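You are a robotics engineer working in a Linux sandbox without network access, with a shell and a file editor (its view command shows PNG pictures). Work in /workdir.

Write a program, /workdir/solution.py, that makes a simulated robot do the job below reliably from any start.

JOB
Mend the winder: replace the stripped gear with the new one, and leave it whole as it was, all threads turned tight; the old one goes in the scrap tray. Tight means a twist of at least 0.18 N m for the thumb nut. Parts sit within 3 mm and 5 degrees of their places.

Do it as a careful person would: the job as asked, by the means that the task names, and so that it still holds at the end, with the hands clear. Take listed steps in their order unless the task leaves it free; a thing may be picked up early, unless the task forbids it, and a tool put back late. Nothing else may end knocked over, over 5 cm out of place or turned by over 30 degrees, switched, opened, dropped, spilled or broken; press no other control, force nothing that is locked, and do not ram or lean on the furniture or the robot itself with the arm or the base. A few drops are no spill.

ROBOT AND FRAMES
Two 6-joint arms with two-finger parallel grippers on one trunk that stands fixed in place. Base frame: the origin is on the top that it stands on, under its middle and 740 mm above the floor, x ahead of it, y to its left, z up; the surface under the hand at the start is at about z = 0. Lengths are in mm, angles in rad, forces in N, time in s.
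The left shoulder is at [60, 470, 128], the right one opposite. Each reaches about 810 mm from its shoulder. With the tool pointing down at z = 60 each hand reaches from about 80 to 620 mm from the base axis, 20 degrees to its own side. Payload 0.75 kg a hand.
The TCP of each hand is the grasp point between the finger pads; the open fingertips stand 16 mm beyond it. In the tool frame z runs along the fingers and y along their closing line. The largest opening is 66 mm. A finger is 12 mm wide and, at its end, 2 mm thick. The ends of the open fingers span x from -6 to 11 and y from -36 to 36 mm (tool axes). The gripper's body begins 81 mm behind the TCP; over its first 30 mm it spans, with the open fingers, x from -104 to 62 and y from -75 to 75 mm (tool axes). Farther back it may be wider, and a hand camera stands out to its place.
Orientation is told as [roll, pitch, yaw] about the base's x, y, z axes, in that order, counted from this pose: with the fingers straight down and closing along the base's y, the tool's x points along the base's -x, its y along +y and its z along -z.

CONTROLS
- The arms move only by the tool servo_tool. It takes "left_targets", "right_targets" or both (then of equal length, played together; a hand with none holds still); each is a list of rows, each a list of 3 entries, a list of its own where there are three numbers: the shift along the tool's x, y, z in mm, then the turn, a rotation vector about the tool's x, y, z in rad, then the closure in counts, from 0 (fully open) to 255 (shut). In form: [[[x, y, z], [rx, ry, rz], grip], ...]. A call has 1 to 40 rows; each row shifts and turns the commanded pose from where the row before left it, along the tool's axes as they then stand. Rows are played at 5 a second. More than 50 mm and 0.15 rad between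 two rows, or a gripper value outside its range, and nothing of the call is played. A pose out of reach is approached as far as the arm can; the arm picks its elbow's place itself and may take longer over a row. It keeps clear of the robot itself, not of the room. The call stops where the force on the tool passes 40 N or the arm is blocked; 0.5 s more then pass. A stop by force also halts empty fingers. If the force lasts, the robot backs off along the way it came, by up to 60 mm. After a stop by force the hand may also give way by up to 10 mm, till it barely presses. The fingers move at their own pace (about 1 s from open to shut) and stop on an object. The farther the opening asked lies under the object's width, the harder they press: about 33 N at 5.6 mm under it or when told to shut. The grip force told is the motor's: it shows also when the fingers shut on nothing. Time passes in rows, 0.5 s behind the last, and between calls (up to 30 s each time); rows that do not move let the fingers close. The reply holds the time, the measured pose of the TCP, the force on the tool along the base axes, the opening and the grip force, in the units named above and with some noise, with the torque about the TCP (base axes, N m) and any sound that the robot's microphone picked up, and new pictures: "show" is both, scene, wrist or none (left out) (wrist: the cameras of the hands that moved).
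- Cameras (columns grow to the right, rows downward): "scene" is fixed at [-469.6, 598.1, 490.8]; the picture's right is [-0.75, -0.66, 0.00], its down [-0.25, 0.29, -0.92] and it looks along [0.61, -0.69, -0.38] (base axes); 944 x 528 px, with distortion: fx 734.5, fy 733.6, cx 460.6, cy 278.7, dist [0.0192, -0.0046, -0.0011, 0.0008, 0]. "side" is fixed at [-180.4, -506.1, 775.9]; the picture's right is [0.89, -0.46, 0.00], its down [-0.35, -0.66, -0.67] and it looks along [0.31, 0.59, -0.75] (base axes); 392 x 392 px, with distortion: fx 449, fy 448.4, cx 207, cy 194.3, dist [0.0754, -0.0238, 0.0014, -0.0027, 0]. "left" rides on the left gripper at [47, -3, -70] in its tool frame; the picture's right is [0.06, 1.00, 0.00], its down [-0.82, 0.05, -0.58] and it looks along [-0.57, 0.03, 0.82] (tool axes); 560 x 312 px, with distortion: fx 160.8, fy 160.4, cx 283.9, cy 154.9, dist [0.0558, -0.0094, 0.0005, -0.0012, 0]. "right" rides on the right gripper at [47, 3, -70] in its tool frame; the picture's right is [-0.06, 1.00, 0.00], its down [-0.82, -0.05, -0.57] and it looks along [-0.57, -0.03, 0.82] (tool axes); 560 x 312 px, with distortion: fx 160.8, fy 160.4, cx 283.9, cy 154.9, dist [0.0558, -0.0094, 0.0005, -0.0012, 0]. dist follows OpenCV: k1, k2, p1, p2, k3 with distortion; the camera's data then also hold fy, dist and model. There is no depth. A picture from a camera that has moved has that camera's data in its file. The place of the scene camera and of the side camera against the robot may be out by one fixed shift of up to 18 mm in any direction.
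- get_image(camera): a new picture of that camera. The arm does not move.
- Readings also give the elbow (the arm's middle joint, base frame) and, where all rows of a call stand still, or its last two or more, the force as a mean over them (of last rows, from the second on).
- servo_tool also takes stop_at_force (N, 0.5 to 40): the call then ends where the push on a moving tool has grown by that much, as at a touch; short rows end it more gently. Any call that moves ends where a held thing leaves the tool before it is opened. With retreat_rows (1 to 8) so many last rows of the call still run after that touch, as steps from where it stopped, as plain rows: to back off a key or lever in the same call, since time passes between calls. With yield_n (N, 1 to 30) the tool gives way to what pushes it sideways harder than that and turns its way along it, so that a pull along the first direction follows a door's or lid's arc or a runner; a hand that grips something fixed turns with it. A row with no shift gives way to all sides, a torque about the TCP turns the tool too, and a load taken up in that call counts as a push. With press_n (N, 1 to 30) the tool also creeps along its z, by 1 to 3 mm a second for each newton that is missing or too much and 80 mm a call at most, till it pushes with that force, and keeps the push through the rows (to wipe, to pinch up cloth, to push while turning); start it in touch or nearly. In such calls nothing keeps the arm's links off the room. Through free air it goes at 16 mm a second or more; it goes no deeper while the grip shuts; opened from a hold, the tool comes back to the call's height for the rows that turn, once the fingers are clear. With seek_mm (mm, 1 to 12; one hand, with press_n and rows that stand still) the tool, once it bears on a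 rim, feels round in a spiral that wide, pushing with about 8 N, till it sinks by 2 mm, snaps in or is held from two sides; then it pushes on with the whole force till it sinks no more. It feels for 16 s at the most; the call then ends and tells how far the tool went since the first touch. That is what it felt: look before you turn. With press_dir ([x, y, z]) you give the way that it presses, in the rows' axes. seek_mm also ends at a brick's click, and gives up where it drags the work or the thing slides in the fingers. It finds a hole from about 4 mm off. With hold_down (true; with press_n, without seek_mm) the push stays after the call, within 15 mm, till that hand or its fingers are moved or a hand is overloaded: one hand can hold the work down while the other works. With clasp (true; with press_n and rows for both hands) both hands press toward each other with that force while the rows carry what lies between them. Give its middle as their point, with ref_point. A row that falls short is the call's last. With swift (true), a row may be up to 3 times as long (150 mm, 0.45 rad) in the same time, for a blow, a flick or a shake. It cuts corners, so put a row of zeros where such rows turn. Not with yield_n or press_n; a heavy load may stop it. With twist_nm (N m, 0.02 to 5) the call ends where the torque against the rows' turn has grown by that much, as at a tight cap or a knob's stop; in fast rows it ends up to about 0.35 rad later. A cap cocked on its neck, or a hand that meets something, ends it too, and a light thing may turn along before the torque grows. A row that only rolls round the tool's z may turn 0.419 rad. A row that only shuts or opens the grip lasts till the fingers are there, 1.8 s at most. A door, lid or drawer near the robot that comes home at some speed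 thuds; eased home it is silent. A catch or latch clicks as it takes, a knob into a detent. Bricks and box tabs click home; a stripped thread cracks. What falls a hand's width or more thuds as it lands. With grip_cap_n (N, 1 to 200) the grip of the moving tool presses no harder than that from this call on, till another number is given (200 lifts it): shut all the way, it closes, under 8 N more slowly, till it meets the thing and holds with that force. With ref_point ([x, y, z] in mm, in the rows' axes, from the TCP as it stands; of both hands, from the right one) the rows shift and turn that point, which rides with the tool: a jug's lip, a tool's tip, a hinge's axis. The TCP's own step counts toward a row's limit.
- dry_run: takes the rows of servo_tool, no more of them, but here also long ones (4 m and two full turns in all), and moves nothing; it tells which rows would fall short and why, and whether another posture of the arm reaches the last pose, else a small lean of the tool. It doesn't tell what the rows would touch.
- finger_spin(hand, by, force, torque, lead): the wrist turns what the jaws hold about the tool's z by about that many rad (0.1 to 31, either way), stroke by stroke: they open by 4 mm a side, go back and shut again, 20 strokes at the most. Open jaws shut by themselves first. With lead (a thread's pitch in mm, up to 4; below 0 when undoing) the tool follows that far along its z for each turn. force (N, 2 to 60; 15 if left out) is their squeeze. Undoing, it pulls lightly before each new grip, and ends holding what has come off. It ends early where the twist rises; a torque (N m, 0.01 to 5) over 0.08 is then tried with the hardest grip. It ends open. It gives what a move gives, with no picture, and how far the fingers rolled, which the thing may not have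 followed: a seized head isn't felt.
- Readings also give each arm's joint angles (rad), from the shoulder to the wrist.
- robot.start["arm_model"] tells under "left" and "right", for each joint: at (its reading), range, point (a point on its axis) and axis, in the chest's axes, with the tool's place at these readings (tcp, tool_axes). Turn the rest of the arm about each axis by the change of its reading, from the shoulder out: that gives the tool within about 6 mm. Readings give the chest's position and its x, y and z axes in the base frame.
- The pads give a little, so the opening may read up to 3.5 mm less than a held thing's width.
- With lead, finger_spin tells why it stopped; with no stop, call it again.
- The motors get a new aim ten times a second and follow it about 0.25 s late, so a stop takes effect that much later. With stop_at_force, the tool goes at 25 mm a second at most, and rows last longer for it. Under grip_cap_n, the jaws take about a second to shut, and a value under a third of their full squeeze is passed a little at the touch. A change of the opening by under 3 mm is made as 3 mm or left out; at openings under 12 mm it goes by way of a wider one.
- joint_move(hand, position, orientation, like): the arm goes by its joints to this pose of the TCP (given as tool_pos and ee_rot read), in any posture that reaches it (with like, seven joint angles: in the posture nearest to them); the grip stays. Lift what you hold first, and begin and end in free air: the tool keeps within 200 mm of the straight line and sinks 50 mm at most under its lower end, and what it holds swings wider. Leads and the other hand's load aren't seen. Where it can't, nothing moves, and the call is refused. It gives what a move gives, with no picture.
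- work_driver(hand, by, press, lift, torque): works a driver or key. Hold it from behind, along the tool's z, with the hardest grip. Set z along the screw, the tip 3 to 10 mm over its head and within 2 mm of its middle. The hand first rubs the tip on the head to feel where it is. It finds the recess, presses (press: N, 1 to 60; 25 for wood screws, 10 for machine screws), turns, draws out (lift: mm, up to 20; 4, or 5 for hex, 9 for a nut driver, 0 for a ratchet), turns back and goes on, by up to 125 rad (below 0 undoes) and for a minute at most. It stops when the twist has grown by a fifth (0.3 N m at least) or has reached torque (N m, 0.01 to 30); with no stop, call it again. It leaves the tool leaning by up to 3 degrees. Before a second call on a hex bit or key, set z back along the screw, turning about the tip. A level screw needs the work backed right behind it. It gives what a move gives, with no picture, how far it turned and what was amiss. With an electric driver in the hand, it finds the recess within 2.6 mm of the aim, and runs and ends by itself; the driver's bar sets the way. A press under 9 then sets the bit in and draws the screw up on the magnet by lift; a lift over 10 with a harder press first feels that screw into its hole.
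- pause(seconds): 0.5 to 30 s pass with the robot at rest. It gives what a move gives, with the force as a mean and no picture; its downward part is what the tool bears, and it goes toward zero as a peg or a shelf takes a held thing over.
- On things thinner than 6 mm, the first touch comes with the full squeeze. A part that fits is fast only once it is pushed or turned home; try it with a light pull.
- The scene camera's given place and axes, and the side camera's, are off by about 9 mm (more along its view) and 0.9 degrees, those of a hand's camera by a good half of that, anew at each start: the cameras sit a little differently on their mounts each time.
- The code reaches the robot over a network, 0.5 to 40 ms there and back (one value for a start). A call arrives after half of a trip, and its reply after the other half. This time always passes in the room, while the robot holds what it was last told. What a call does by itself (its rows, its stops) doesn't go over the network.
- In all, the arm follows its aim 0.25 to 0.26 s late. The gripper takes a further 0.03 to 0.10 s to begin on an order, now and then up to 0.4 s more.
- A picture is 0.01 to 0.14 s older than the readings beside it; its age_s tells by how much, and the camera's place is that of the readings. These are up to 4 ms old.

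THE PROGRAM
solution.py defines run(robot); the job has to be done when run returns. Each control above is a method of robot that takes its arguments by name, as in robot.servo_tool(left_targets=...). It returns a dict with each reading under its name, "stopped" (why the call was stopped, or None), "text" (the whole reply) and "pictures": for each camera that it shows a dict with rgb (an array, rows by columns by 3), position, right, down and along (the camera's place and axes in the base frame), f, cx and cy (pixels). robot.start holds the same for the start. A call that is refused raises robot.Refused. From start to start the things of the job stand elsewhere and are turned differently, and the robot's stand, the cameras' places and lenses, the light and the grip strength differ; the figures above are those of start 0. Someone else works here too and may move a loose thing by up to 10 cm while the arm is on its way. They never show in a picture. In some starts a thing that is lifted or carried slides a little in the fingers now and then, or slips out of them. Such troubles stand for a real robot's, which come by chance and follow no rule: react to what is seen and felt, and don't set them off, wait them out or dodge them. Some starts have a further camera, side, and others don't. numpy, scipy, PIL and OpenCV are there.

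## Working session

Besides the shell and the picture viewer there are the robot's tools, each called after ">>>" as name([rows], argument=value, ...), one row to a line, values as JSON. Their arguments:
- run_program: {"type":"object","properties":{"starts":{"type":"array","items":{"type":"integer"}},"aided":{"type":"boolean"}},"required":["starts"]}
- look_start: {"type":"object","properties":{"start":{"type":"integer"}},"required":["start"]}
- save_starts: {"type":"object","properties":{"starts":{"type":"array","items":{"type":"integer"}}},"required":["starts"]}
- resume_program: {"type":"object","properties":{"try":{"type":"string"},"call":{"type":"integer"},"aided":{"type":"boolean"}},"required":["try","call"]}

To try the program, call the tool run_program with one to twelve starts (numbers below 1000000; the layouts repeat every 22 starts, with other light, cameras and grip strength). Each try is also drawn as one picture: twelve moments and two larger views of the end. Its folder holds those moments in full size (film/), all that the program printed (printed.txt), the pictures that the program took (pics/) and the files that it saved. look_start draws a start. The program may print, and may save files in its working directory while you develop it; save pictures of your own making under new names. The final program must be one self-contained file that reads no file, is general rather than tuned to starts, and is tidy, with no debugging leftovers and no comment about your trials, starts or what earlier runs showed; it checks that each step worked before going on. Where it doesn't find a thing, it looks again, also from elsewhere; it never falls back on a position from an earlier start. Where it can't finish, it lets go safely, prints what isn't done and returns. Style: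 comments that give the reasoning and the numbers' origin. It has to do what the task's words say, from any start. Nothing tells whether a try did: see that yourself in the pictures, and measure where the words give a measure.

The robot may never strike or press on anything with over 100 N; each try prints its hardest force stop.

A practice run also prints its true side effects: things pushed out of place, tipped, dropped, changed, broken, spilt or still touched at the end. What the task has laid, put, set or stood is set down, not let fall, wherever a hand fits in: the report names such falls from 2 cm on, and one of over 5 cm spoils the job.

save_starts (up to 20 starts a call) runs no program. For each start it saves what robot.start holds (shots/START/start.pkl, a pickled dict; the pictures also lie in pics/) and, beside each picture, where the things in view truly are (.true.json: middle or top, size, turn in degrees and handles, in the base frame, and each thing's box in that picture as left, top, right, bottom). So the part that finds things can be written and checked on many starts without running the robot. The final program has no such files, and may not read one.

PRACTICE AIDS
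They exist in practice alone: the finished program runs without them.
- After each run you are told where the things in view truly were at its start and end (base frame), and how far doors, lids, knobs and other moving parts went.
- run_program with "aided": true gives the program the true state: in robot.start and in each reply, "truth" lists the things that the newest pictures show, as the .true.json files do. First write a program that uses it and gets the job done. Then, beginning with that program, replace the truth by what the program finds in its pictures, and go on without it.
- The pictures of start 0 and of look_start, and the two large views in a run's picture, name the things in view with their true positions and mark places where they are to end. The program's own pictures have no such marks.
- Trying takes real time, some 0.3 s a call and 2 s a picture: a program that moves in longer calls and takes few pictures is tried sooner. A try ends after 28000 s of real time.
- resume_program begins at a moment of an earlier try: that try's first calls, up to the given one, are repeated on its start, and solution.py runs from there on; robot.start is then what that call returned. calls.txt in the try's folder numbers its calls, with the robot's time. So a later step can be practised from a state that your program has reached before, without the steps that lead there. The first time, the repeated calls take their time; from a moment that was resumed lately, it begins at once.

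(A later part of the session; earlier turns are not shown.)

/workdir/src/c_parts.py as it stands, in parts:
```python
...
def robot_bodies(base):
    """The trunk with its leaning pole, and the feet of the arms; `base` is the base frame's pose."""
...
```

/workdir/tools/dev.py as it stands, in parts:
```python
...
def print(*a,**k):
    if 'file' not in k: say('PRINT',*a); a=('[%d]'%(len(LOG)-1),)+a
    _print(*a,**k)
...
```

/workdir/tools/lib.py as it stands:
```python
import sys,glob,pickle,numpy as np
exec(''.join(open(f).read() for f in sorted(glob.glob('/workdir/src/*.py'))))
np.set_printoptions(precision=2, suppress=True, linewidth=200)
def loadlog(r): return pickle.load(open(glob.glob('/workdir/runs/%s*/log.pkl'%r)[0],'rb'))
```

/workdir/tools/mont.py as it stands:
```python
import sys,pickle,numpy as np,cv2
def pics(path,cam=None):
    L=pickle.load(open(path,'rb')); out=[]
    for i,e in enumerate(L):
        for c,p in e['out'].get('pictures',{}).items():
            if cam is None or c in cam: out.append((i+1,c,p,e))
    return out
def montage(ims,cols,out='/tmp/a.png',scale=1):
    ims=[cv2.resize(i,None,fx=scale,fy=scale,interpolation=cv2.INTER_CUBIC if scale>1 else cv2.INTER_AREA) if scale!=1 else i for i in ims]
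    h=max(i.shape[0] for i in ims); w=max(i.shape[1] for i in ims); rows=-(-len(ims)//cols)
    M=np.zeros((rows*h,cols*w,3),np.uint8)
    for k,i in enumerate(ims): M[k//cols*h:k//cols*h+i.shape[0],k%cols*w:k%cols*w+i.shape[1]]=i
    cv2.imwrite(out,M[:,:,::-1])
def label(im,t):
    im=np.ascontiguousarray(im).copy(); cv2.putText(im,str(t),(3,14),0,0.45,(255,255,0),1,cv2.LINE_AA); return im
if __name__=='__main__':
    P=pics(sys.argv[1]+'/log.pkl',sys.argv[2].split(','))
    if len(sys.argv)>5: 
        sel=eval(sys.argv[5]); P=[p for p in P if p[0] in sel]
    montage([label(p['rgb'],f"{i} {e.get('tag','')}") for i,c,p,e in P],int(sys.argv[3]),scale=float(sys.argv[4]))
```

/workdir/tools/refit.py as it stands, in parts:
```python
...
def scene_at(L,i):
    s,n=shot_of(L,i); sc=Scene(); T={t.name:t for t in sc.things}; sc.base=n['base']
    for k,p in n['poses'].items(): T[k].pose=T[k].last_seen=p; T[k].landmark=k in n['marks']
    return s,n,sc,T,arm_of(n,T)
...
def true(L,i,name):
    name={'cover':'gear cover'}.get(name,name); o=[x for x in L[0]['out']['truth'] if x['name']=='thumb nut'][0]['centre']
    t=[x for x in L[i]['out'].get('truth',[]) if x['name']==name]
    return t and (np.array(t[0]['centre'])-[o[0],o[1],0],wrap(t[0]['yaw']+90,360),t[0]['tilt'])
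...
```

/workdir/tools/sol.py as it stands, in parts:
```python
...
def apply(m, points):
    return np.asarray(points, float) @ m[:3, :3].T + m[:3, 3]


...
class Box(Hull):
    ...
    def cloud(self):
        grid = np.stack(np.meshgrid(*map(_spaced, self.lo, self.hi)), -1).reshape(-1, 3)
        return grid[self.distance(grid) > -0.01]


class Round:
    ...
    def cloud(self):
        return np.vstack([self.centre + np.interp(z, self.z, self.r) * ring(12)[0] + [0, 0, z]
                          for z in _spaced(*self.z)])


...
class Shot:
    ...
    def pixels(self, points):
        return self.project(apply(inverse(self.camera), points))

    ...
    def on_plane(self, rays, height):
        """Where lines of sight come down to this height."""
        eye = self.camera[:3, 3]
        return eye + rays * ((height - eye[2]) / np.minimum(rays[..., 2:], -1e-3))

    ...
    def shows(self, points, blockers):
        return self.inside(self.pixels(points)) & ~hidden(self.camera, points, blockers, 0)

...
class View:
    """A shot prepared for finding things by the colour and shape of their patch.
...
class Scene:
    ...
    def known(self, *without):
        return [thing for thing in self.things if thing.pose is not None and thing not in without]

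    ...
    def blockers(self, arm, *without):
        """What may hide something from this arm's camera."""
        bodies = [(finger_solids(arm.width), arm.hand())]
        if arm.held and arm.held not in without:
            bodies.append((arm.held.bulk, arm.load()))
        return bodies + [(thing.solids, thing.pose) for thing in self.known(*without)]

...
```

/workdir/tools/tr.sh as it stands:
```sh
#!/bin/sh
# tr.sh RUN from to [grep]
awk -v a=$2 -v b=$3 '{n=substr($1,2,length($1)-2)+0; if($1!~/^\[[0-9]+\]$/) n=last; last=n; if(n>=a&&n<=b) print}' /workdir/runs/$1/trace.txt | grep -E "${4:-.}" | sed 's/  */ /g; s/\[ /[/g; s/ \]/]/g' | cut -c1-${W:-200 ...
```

```bash
cd /workdir && W=200 tools/tr.sh 020_start10 174 205 | cut -c1-190; echo; W=200 tools/tr.sh 020_start13 36 56 | grep -v "fix l True"| cut -c1-190; W=200 tools/tr.sh 020_start13 279 284
```

```text
[174] touch 42.7 hand [1.8 -2.7 63.1] yaw -0.79 w 27.4 F [2. -2.7 17.3] Tz -0.04 load [0.1 -0.9 16.1]
[175] fix l True 0.64/92 hand [2.1 -2.3 62.7] yaw -0.78 moved [0.3 0.4 -0.3] 0.1deg
[175] grasp cover 0.76 in hand [2.8 0. 47.1] lean [-0.1 -0.] w 27.4 load [0.4 -0.4 15.6] yaw 0.0 tilt 0.3 | TRUE [0. 14. 37.] yaw 0 tilt 0 z [16.0, 59.0]
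[176] relax hand [2.2 -2.2 62.8] yaw -0.78 w 27.4 F [-0.8 0.4 0.7] Tz 0.02 load [0.5 -0.3 15.7]
[177] fingers 42.6 gf 0.0 hand [2.2 -2.3 62.8] yaw -0.78 w 43.3 F [0.5 -1.5 0.4] Tz 0.01
[178] move 1 miss [0.9 0.4 -1.6] hand [2.7 -1.8 116.3] yaw -0.78 w 43.3 F [0.3 -2.5 -6.9] Tz -0.04
[178] fix l True 0.81/131 hand [2.1 -2.1 116.5] yaw -0.78 moved [-0.6 -0.3 0.2] 0.0deg
[178] track cover True 0.84/154 [0.2 -0.6 16.4] yaw 0.1 tilt 0.3 | TRUE [0. 14. 37.] yaw 0 tilt 0 z [16.0, 59.0]
[178] ===== screwing the thumb nut tight t=335
[179] move 1 miss [-0.4 -1.4 2.4] hand [-102.1 45.2 75.9] yaw 0.10 w 40.3 F [3.2 -12.2 -1.2] Tz -0.01
[179] fix l True 0.89/204 hand [-102.5 45.4 76.] yaw 0.10 moved [-0.4 0.3 0.1] 0.1deg
[179] track thumb nut True 0.92/75 [-102.7 46.1 -0.9] yaw -144.1 tilt 1.2 | TRUE [-103. 46. 6.] yaw -64 tilt 0 z [0.0, 12.0]
[180] move 1 miss [-0.1 -0.6 0.] hand [-102.2 46. 36.6] yaw 0.10 w 40.3 F [-0.6 -1.9 5.7] Tz 0.08
[180] fix l True 0.87/139 hand [-102. 46.1 36.7] yaw 0.10 moved [0.3 0. 0.2] 0.0deg
[180] track thumb nut True 0.90/75 [-103.2 46.3 -0.8] yaw -144.1 tilt 1.2 | TRUE [-103. 46. 6.] yaw -64 tilt 0 z [0.0, 12.0]
[180] settle 0.6 hand [-102. 46.1 36.7] yaw 0.10 w 40.3 F [-0.6 -1.9 5.7] Tz 0.08
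[181] move 1 miss [0.4 -0.3 0.7] hand [-102.5 46.2 19.4] yaw 0.10 w 40.3 F [-0.9 -0.8 5.7] Tz -0.03
[181] fix l True 0.89/118 hand [-102.3 46.3 19.3] yaw 0.10 moved [0.1 0.1 -0.1] 0.0deg
[181] track thumb nut True 0.89/75 [-103.3 46.3 -0.6] yaw -144.1 tilt 1.4 | TRUE [-103. 46. 6.] yaw -64 tilt 0 z [0.0, 12.0]
[181] settle 0.6 hand [-102.3 46.3 19.3] yaw 0.10 w 40.3 F [-0.9 -0.8 5.7] Tz -0.03
[182] fingers 0 gf 33.3 hand [-102.3 46.6 18.5] yaw 0.10 w 25.8 F [-1.2 3.2 5.6] Tz -0.03
[183] > stopped in row 6 (left hand): the held thing left the tool; the commanded pose is now the measured one
[183] PRINT While screwing the thumb nut tight: the thumb nut slipped out of the fingers.
[184] sync hand [-102.4 44.9 35.2] yaw 0.11 w 0.0 F [0.1 1.3 3.2] Tz 0.02
[185] move 1 miss [1.2 -1.5 2.3] hand [-101.2 43.4 92.6] yaw 0.11 w 0.0 F [0.6 -1.2 -9.3] Tz 0.02
[185] fix l True 0.82/87 hand [-101.7 42.8 92.4] yaw 0.11 moved [-0.5 -0.6 -0.2] 0.1deg
[186] move 1 miss [-1.2 0.6 2.3] hand [-119.4 45.1 182.3] yaw -0.01 w 0.0 F [0.8 -0.4 -7.4] Tz 0.04
[186] fix l True 0.94/128 hand [-119.5 45.2 182.4] yaw -0.01 moved [-0.1 0.1 0.1] 0.1deg
[186] find thumb nut [('0.43', [-100.0, 46.0, 0.0], 0)]
[186] track thumb nut False None | TRUE [-103. 45. 6.] yaw -62 tilt 0 z [0.0, 12.0]
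[187] move 1 miss [0.5 -0.7 0.7] hand [-108.3 29.7 180.7] yaw 1.19 w 0.0 F [-1.7 7.7 -2.6] Tz -0.01
[187] fix l True 0.83/358 hand [-108.4 30.2 180.6] yaw 1.19 moved [-0.1 0.5 -0.2] 0.2deg
[187] find thumb nut [('0.48', [-103.0, 49.0, 0.0], 0)]
[187] track thumb nut False None | TRUE [-103. 45. 6.] yaw -62 tilt 0 z [0.0, 12.0]
[188] move 1 miss [-0.2 1.5 -0.3] hand [-108.7 59.9 179.7] yaw -1.22 w 0.0 F [1.9 -11.4 1.5] Tz 0.00
[188] fix l True 0.91/251 hand [-109.4 59.7 179.3] yaw -1.21 moved [-0.6 -0.2 -0.4] 0.2deg
[188] find thumb nut [('0.48', [-103.0, 42.0, 0.0], 0)]
[188] track thumb nut False None | TRUE [-103. 45. 6.] yaw -62 tilt 0 z [0.0, 12.0]
[189] move 1 miss [0.9 0.1 0.4] hand [-91.4 34.2 180.4] yaw 2.39 w 0.0 F [-2. 6.7 -2.9] Tz 0.04
[189] fix l True 0.87/224 hand [-91.9 34.2 180.9] yaw 2.39 moved [-0.5 0.1 0.5] 0.1deg
[189] find thumb nut [('0.42', [-105.0, 46.0, 0.0], 0)]
[189] track thumb nut False None | TRUE [-103. 45. 6.] yaw -62 tilt 0 z [0.0, 12.0]
[190] move 1 miss [0.1 -0.2 -1.9] hand [-157. -101.9 278.1] yaw -0.01 w 0.0 F [0.1 18.8 -10.5] Tz -0.08
[190] fix l True 0.93/171 hand [-157.3 -101.8 278.4] yaw -0.01 moved [-0.3 0.2 0.2] 0.1deg
[190] find thumb nut [('0.32', [-100.0, 45.0, 0.0], 0)]
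[190] track thumb nut False None | TRUE [-103. 45. 6.] yaw -62 tilt 0 z [0.0, 12.0]
[191] move 1 miss [-0.1 -0.4 1.5] hand [43.4 -52.5 281.5] yaw -0.01 w 0.0 F [-1.5 0.3 2.2] Tz 0.02
[191] fix l True 0.90/456 hand [43.1 -53. 281.8] yaw -0.01 moved [-0.3 -0.4 0.2] 0.1deg
[191] find thumb nut []
[191] track thumb nut False None | TRUE [-103. 45. 6.] yaw -62 tilt 0 z [0.0, 12.0]
[192] move 1 miss [-0.8 0.3 2.3] hand [-154.9 148.5 282.3] yaw -0.01 w 0.0 F [1.7 -10.1 5.9] Tz -0.01
[192] fix l True 0.95/205 hand [-155.3 148.7 281.9] yaw -0.02 moved [-0.3 0.1 -0.4] 0.1deg
[192] find thumb nut [('0.29', [-100.0, 43.0, 0.0], 0)]
[192] track thumb nut False None | TRUE [-103. 45. 6.] yaw -62 tilt 0 z [0.0, 12.0]
[193] move 1 miss [-1. 0.3 1.5] hand [74.9 145.8 281.5] yaw -0.02 w 0.0 F [-8.3 6. -9.] Tz 0.11
[193] fix l True 0.88/342 hand [74.9 146.1 282.] yaw -0.02 moved [-0. 0.4 0.6] 0.2deg
[193] find thumb nut []
[193] track thumb nut False None | TRUE [-103. 45. 6.] yaw -62 tilt 0 z [0.0, 12.0]
[194] move 1 miss [0.7 2.1 -0.6] hand [72.7 367.6 319.4] yaw -0.01 w 0.0 F [0.5 -1. -7.6] Tz 0.07
[195] move 1 miss [0.4 -1.9 -0.9] hand [-159.8 -353.6 279.1] yaw -0.02 w 66.1 F [-0.4 -8.9 -7.1] Tz 0.03
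[195] fix r True 0.96/242 hand [-162.7 -352.2 279.] yaw -0.01 moved [-2.9 1.4 -0.2] 0.1deg
[195] find thumb nut [('0.34', [-102.0, 45.0, 0.0], 0)]
[195] track thumb nut False None | TRUE [-103. 45. 6.] yaw -62 tilt 0 z [0.0, 12.0]
[196] move 1 miss [0.8 0.3 -0.1] hand [70.6 -354.2 279.9] yaw -0.01 w 66.1 F [-10.7 -6.6 -10.4] Tz -0.02
[196] fix r True 0.95/114 hand [69.2 -354.7 279.6] yaw -0.01 moved [-1.4 -0.5 -0.3] 0.0deg
[196] find thumb nut []
[196] track thumb nut False None | TRUE [-103. 45. 6.] yaw -62 tilt 0 z [0.0, 12.0]
[197] move 1 miss [1.6 0.1 -1.9] hand [62. -574.3 318.1] yaw -0.01 w 66.1 F [-7.5 1.4 -12.9] Tz -0.06
[198] move 1 miss [-1.9 -0.9 0.8] hand [-153.2 377.4 280.8] yaw -0.00 w 0.0 F [2.7 2. 6.9] Tz 0.02
[198] fix l True 0.92/236 hand [-152.8 378. 280.6] yaw -0.00 moved [0.4 0.6 -0.2] 0.2deg
[198] find thumb nut [('0.47', [-101.0, 44.0, 0.0], 0)]
[198] track thumb nut False None | TRUE [-103. 45. 6.] yaw -62 tilt 0 z [0.0, 12.0]
[199] move 1 miss [-0.1 -1.1 -1.3] hand [78.6 374.2 278.7] yaw -0.02 w 0.0 F [-7.7 1. -6.2] Tz -0.05
[199] fix l True 0.89/128 hand [78.4 373.4 279.2] yaw -0.02 moved [-0.2 -0.8 0.4] 0.3deg
[199] find thumb nut []
[199] track thumb nut False None | TRUE [-103. 45. 6.] yaw -62 tilt 0 z [0.0, 12.0]
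[200] move 1 miss [-0.8 0.1 -0.8] hand [71.2 365.6 319.2] yaw -0.02 w 0.0 F [-7.9 1. -9.9] Tz -0.06
[201] move 1 miss [-1.2 1.8 -1.6] hand [-164.3 -579.9 278.4] yaw -0.01 w 66.1 F [3. -2.3 8.8] Tz 0.00
[201] fix r True 0.97/56 hand [-165.2 -579.5 277.] yaw -0.01 moved [-1. 0.4 -1.5] 0.3deg
[201] find thumb nut []
[201] track thumb nut False None | TRUE [-103. 45. 6.] yaw -62 tilt 0 z [0.0, 12.0]
[202] move 1 miss [-0.1 1.4 0.9] hand [66.8 -583.1 280.9] yaw -0.01 w 66.1 F [-9.4 0.2 -7.4] Tz -0.02
[202] fix r False 0.00/0 hand [67. -583. 281.] yaw -0.01 moved [0.1 0.1 0.1] 0.1deg
[202] find thumb nut []
[202] track thumb nut False None | TRUE [-103. 45. 6.] yaw -62 tilt 0 z [0.0, 12.0]
[203] sync hand [67.2 -582.9 281.] yaw -0.01 w 66.1 F [-0.1 -0.3 3.9] Tz 0.01
[204] move 1 miss [-0.7 -0.9 1.5] hand [66.5 -583.8 283.5] yaw -0.01 w 66.1 F [-3.7 0.9 -9.5] Tz -0.13
[204] fix r False 0.00/0 hand [66.5 -583.8 283.5] yaw -0.01 moved [0. 0. 0.] 0.0deg
[205] move 1 miss [-2.3 0.3 0.5] hand [58.2 -574.2 320.5] yaw -0.01 w 66.1 F [-7.7 -1.1 -12.9] Tz 0.06
[205] PRINT Stopped, as the thumb nut is nowhere to be seen. Not done: screwing the thumb nut tight; fitting the crank; fitting the yarn cone; taking the hands away.
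[205] cpu {'align': 4.0, 'find_mount': 0.2, '__init__': 0.2, 'sync': 0.0, 'choose_route': 5.9, 'move': 2.4, 'find': 2.1, 'fix': 4.8, 'align_thing': 1.4, 'fit': 1.2, 'locate': 4.5, 'choose_vi
[205] band [[[-0.009, 0.002], [-0.014, 0.006], [-0.016, -0.002], [-0.002, 0.001], [-0.002, 0.007], [-0.006, 0.003]], [[-0.011, -0.002], [-0.016, 0.004], [-0.02, -0.001], [0.003, 0.006], [-0.

[36] move 2 miss [-0.3 -0.4 18.2] hand [-113.9 316.2 58.4] yaw 0.26 w 22.1 F [-0.1 -1.2 7.9] Tz 0.10 load [-109.7 315.6 39.7]
[36] grasp crank 0.85 in hand [1.4 0.1 19.2] lean [0.4 -0.2] w 22.1 load [-110.5 315.2 40.3] yaw 89.8 tilt 17.2 | TRUE [-137. 317. 56.] yaw 90 tilt 17 z [24.0, 88.0]
[37] move 1 miss [1.1 -0.3 33.3] hand [-112.4 316.2 60.5] yaw 0.26 w 22.1 F [0.4 -0.9 8.] Tz 0.13 load [-108.1 315.7 41.8]
[41] touch 20.0 hand [-112. 316.8 60.] yaw 0.26 w 22.1 F [1.5 -0.6 6.9] Tz 0.07 load [-107.7 316.4 41.3]
[42] relax hand [-110.5 317.2 98.] yaw 0.26 w 22.1 F [-0.2 -0.4 -9.5] Tz -0.05 load [-106. 316.8 79.4]
[43] fingers 39.8 gf 0.2 hand [-110.3 317.3 100.] yaw 0.26 w 40.0 F [-0.5 -2.1 -10.7] Tz -0.04
[44] move 1 miss [-0.8 -0.6 46.] hand [-127.9 317. 198.4] yaw 0.27 w 40.0 F [0.7 -2.3 -8.9] Tz -0.12
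[44] find crank [('0.68', [-86.0, 323.0, 3.0], 17), ('0.67', [-85.0, 324.0, 3.0], 17), ('0.67', [-85.0, 324.0, 3.0], 17), ('0.56', [-135.0, 730.0, 3.0], 17)]
[44] track crank True 0.50/127 0.56/151 0.55/152 0.57/152 0.39/82 0.38/79 [-85.5 328.1 3.7] yaw 73.4 tilt 18.1 | TRUE [-109. 339. 11.] yaw 92 tilt 87 z [-6.0, 28.0]
[44] ===== taking the thumb nut off t=104
[45] move 1 miss [-2.9 -1. 30.1] hand [-2.9 -1. 163.] yaw 0.00 w 40.0 F [-4.2 20.6 -7.4] Tz 0.10
[46] move 1 miss [-0.3 0.7 29.8] hand [-0.3 0.7 125.7] yaw -0.00 w 40.0 F [0.6 -4.6 7.4] Tz -0.05
[50] settle 8.1 hand [0.8 5. 112.1] yaw -0.00 w 40.0 F [1.2 -3.1 5.7] Tz 0.05
[50] PRINT While taking the thumb nut off: the hand does not get down to the thumb nut.
[51] sync hand [0.8 5.2 109.8] yaw -0.00 w 40.0 F [-0.1 0.3 4.3] Tz 0.00
[52] move 1 miss [3.4 1. -17.1] hand [4.2 6.2 147.6] yaw -0.00 w 40.0 F [-0.4 2. -8.9] Tz 0.02
[53] move 1 miss [1.4 3.4 -23.4] hand [1.4 3.4 109.5] yaw -0.26 w 40.0 F [3.8 -20.8 2.2] Tz -0.01
[54] move 1 miss [3. 5. -20.2] hand [3. 5. 75.7] yaw -0.25 w 39.0 F [3.4 -9.6 18.1] Tz -0.09
[279] roll -0.01 True hand [0.2 -0.5 78.2] yaw -0.57 w 24.8 F [-1.6 3.6 0.2] Tz 0.48
[280] fingers 40 gf 0.0 hand [0.6 -0.4 78.2] yaw -0.61 w 39.8 F [-0.5 1.7 -0.7] Tz 0.04
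[281] sync hand [0.3 -0.3 76.3] yaw -0.61 w 39.8 F [-0.1 0.5 4.3] Tz 0.01
[282] move 1 miss [0. -0.2 1.3] hand [0.7 -1.1 132.6] yaw -0.61 w 39.8 F [-1. 2.1 -8.7] Tz 0.00
[282] fix l True 0.84/236 hand [1.6 -0.5 132.9] yaw -0.60 moved [0.9 0.6 0.3] 0.3deg
[282] track thumb nut True 0.89/74 [-0. 0.2 60.2] yaw -0.1 tilt 2.8 | TRUE [0. 0. 65.] yaw 24 tilt 0 z [59.0, 71.0]
[282] ===== fitting the crank t=536
[282] PRINT While fitting the crank: no hand can get at the crank.
[283] sync hand [1.2 -0.3 131.4] yaw -0.60 w 39.8 F [0.6 0.2 4.6] Tz 0.00
[284] move 1 miss [0.7 -0.1 2.5] hand [1.9 -0.4 182.5] yaw -0.60 w 39.8 F [-2.3 12.7 -8.2] Tz 0.03
[284] fix l True 0.74/320 hand [1.6 -0.5 182.6] yaw -0.60 moved [-0.3 -0.1 0.1] 0.1deg
[284] PRINT While fitting the crank: no hand can get at the crank.
```

View /workdir/runs/020_start13/film.png

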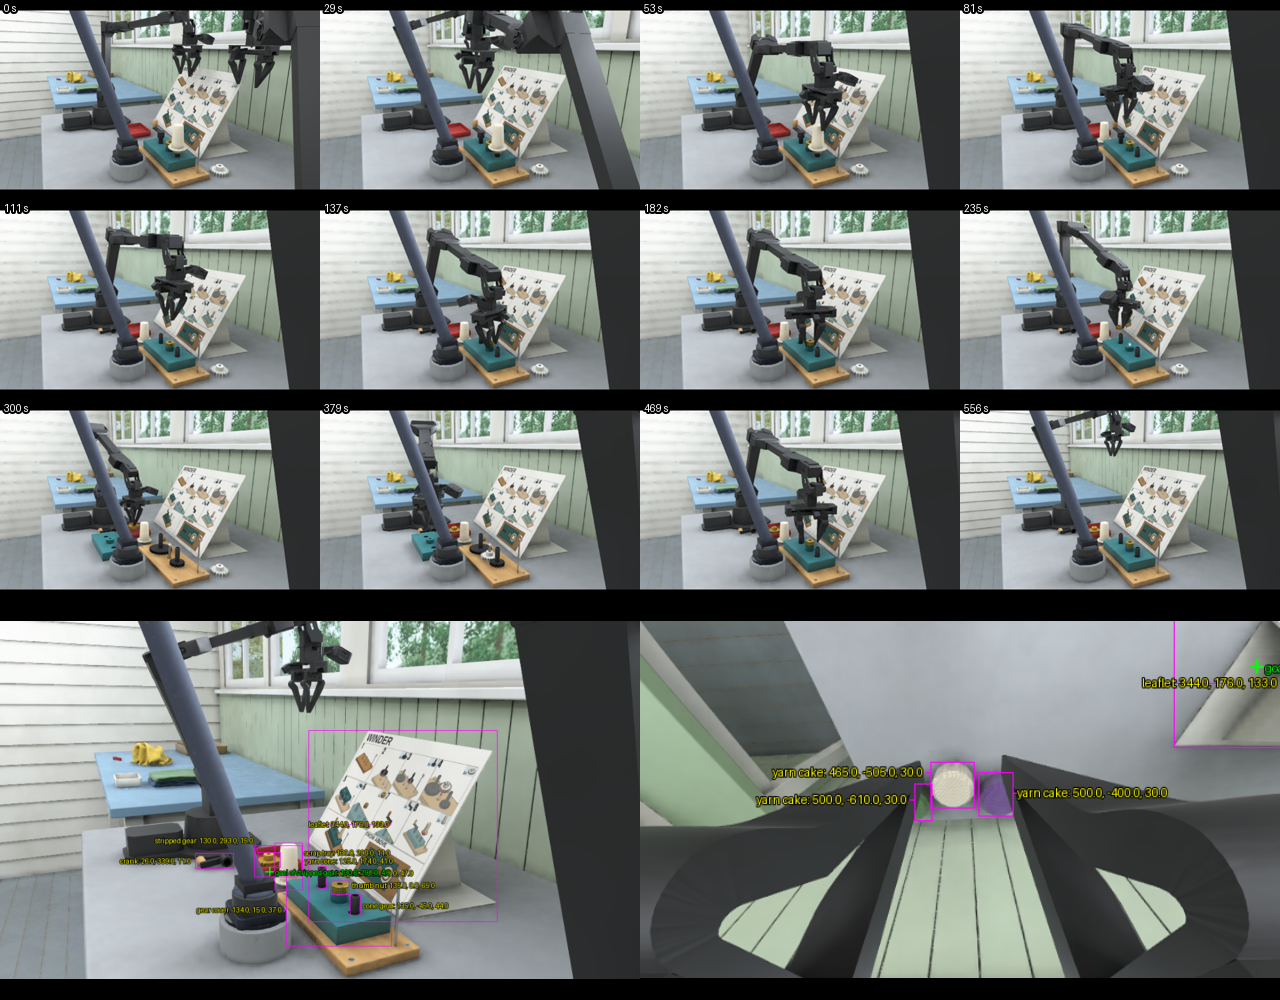

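```bash
cd /workdir/tools && cat show.py | head -50; cat refit.py | head -60
```

```text
# show.py RUN calls cols scale [crop x0,y0,x1,y1] [raw]: pictures with model outlines
from lib import *
from mont import montage,label
def unpack(p): return dict(p,rgb=cv2.imdecode(p['rgb'],1) if p['rgb'].ndim<3 else p['rgb'])
def shot_of(L,i):
    e=L[i]; n=[x for x in e.get('notes',[]) if 'camera' in x]
    side=n[-1]['side'] if n else list(e['out']['pictures'])[0]
    s=Shot(unpack(e['out']['pictures'][side]))
    if n: s.camera=n[-1]['camera']
    return s,(n[-1] if n else None)
if __name__=='__main__':
    L=loadlog(sys.argv[1]); sc=Scene(); T={t.name:t for t in sc.things}; k=float(sys.argv[4]); ims=[]
    crop=eval(sys.argv[5]) if len(sys.argv)>5 and sys.argv[5]!='-' else (0,0,560,312); raw=len(sys.argv)>6
    for i in eval(sys.argv[2]):
        if not L[i]['out'].get('pictures'): continue
        s,n=shot_of(L,i); im=s.image
        if raw and sys.argv[6]=='g': im=255*(im/255)**.55
        im=cv2.resize(im.astype(np.uint8),None,fx=k,fy=k,interpolation=cv2.INTER_CUBIC)
        def draw(bodies,col):
            p,t,w=outline(s,bodies,[(finger_solids(n['width']),n['hand'])])
            for u in s.pixels(p): cv2.circle(im,(int((u[0]+.5)*k),int((u[1]+.5)*k)),1 if k>1.4 else 0,col,-1)
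        if n and not (raw and sys.argv[6]=='raw'):
            tr={x['track']:x for x in L[i]['notes'] if 'track' in x}
            draw([(T[m].solids,p) for m,p in n['poses'].items() if p is not None and m not in tr],(0,255,0))
            for m,x in tr.items(): draw([(T[m].solids,x['pose'])],(255,0,255) if x['ok'] else (255,0,0))
        ims.append(label(im[int(crop[1]*k):int(crop[3]*k),int(crop[0]*k):int(crop[2]*k)],i))
    montage(ims,int(sys.argv[3]))
# replay the vision of a logged run with the present code (poses as logged)
from show import *
import time
class A: pass
def arm_of(n,T):
    a=A(); a.width=n['width']; a.hand=lambda:n['hand']; a.held=T.get(n['held']); a.grasp=n['grasp']; a.load=lambda:n['hand']@a.grasp; return a
def scene_at(L,i):
    s,n=shot_of(L,i); sc=Scene(); T={t.name:t for t in sc.things}; sc.base=n['base']
    for k,p in n['poses'].items(): T[k].pose=T[k].last_seen=p; T[k].landmark=k in n['marks']
    return s,n,sc,T,arm_of(n,T)
def brief(m): return 'None' if m is None else '%s yaw %.1f tilt %.1f'%(m[:3,3].round(1),np.degrees(yaw_of(m)),np.degrees(tilt_of(m)))
def true(L,i,name):
    name={'cover':'gear cover'}.get(name,name); o=[x for x in L[0]['out']['truth'] if x['name']=='thumb nut'][0]['centre']
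    t=[x for x in L[i]['out'].get('truth',[]) if x['name']==name]
    return t and (np.array(t[0]['centre'])-[o[0],o[1],0],wrap(t[0]['yaw']+90,360),t[0]['tilt'])
if __name__=='__main__':
  for run in sys.argv[2:]:
    L=loadlog(run); name=sys.argv[1]
    for i,e in enumerate(L):
        if not any(x.get('track')==name for x in e.get('notes',[])): continue
        s,n,sc,T,a=scene_at(L,i); t=T[name]; t0=time.time()
        if a.held is t:
            f=align_thing(s,t,a.load(),carried(SLIDING,inverse(PADS)@a.grasp),[(finger_solids(a.width),a.hand())])
        elif t.pose is not None: f=sc.fit(a,s,t,t.pose)
        else: continue
        print(run[-3:],i,'H' if a.held is t else '-','%.2f/%d'%(f.match,f.count),brief(f.pose),*true(L,i,name),'%.1fs'%(time.time()-t0))
```

```bash
cd /workdir/tools && cat > lay.py <<'E'
# lay.py RUN calls thing crop-half : picture and colour layer round the thing's true place
from refit import *
L=loadlog(sys.argv[1]); ims=[]; h=int(sys.argv[4])
for i in eval(sys.argv[2]):
    s,n,sc,T,a=scene_at(L,i); t=T[sys.argv[3]]
    covers=sc.blockers(a,*sc.known())+robot_bodies(sc.base)
    v=View(s,covers,[(o.solids,o.pose) for o in sc.known(t,sc.leaflet)])
    tr=true(L,i,t.name); u=s.pixels(tr[0][None])[0].astype(int)
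    lay=np.dstack([v.layers[t.colour]*255,v.layers['wood']*255,~v.open*120.])
    for im in(s.image,lay):
        im=np.pad(im,((h,h),(h,h),(0,0)))[u[1]:u[1]+2*h,u[0]:u[0]+2*h]
        ims.append(label(cv2.resize(im.astype(np.uint8),(240,240),interpolation=cv2.INTER_CUBIC),i))
    print(i,[s.image[u[1]+d[1],u[0]+d[0]] for d in((0,-8),(6,0),(0,8),(0,20))])
montage(ims,4)
E
python3 lay.py 020_start10 "[186,187,189,198]" "thumb nut" 25
```

```text
186 [array([156., 131.,  68.], dtype=float32), array([175., 142.,  63.], dtype=float32), array([173., 143.,  71.], dtype=float32), array([111., 111., 115.], dtype=float32)]
187 [array([108.,  89.,  45.], dtype=float32), array([164., 135.,  56.], dtype=float32), array([161., 134.,  61.], dtype=float32), array([137., 140., 143.], dtype=float32)]
189 [array([137., 116.,  61.], dtype=float32), array([218., 184.,  86.], dtype=float32), array([224., 194.,  95.], dtype=float32), array([148., 151., 156.], dtype=float32)]
198 [array([95., 87., 72.], dtype=float32), array([84., 68., 20.], dtype=float32), array([119., 110.,  93.], dtype=float32), array([101.,  98., 100.], dtype=float32)]
```

View /tmp/a.png

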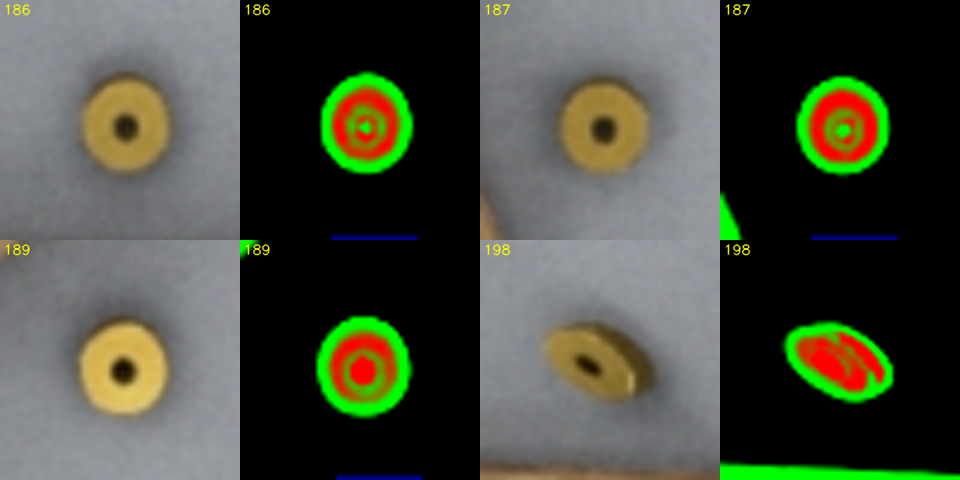

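```bash
cd /workdir/tools && cat > hue.py <<'E'
from refit import *
import collections
for run in sys.argv[1:]:
    L=loadlog(run); S=collections.defaultdict(list)
    idx=[i for i,e in enumerate(L) if any('camera' in x for x in e.get('notes',[]))]
    for i in idx[::5]:
        s,n,sc,T,a=scene_at(L,i)
        rays=s.rays(); logs=np.log(cv2.GaussianBlur(s.image,(0,0),.6)+8)
        g=s.on_plane(rays,0); tab=(np.linalg.norm(g-s.camera[:3,3],axis=2)<400)
        c=logs[tab]; c=c[np.ptp(c,axis=1)<.15]; grey=np.median(c[c.mean(1)>np.median(c.mean(1))],0)
        for t in sc.known(sc.leaflet):
            for so in t.solids:
                if so.colour not in('yellow','wood'): continue
                p=apply(t.pose,so.cloud()); p=p*.8+.2*p.mean(0); p[:,2]=apply(t.pose,so.cloud())[:,2].max()
                ok=s.shows(p,sc.blockers(a,t))
                if ok.sum()<3: continue
                u=s.pixels(p[ok]).astype(int); v=logs[u[:,1],u[:,0]]-grey
                S[t.name].append(np.c_[v[:,0]-v[:,1],v[:,1]-v[:,2],v.mean(1)])
    for k,v in S.items():
        v=np.vstack(v); v=v[v[:,0]+v[:,1]>.25]
        if len(v): print(run,k,len(v),'r-g',np.percentile(v[:,0],[10,50,90]),'g-b',np.percentile(v[:,1],[10,50,90]),'ratio',np.percentile(v[:,1]/np.maximum(v[:,0],.01),[10,50,90]))
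E
python3 hue.py 020_start10 020_start0 020_start5 020_start13
```

```text
020_start10 winder 1040 r-g [0.17 0.21 0.24] g-b [0.28 0.34 0.38] ratio [1.46 1.62 1.77]
020_start10 thumb nut 181 r-g [0.15 0.18 0.21] g-b [0.61 0.71 0.8 ] ratio [3.68 3.96 4.38]
020_start10 crank 535 r-g [0.15 0.22 0.25] g-b [0.24 0.37 0.43] ratio [1.4  1.66 1.85]
020_start10 stripped gear 106 r-g [0.19 0.21 0.25] g-b [0.63 0.74 0.81] ratio [2.84 3.5  4.01]
020_start0 winder 987 r-g [0.18 0.21 0.23] g-b [0.28 0.34 0.38] ratio [1.4  1.61 1.75]
020_start0 thumb nut 232 r-g [0.09 0.19 0.21] g-b [0.57 0.73 0.82] ratio [3.58 3.94 6.33]
020_start0 crank 697 r-g [0.16 0.22 0.26] g-b [0.24 0.37 0.44] ratio [1.4  1.64 1.81]
020_start0 stripped gear 110 r-g [0.18 0.19 0.21] g-b [0.65 0.72 0.76] ratio [3.32 3.72 4.1 ]
020_start5 winder 1388 r-g [0.18 0.21 0.24] g-b [0.26 0.35 0.39] ratio [1.41 1.65 1.76]
020_start5 thumb nut 222 r-g [0.11 0.2  0.21] g-b [0.52 0.79 0.83] ratio [3.7  3.94 5.8 ]
020_start5 crank 767 r-g [0.18 0.23 0.27] g-b [0.24 0.38 0.44] ratio [1.31 1.67 1.83]
020_start5 stripped gear 128 r-g [0.19 0.21 0.28] g-b [0.48 0.73 0.82] ratio [1.87 3.56 4.03]
020_start13 winder 1206 r-g [0.14 0.2  0.23] g-b [0.24 0.34 0.38] ratio [1.5  1.65 1.9 ]
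020_start13 thumb nut 296 r-g [0.15 0.2  0.21] g-b [0.6  0.77 0.81] ratio [3.51 3.87 4.11]
020_start13 crank 347 r-g [0.16 0.22 0.25] g-b [0.26 0.36 0.43] ratio [1.57 1.74 1.89]
020_start13 stripped gear 42 r-g [0.19 0.2  0.21] g-b [0.59 0.71 0.76] ratio [3.02 3.63 3.85]
```

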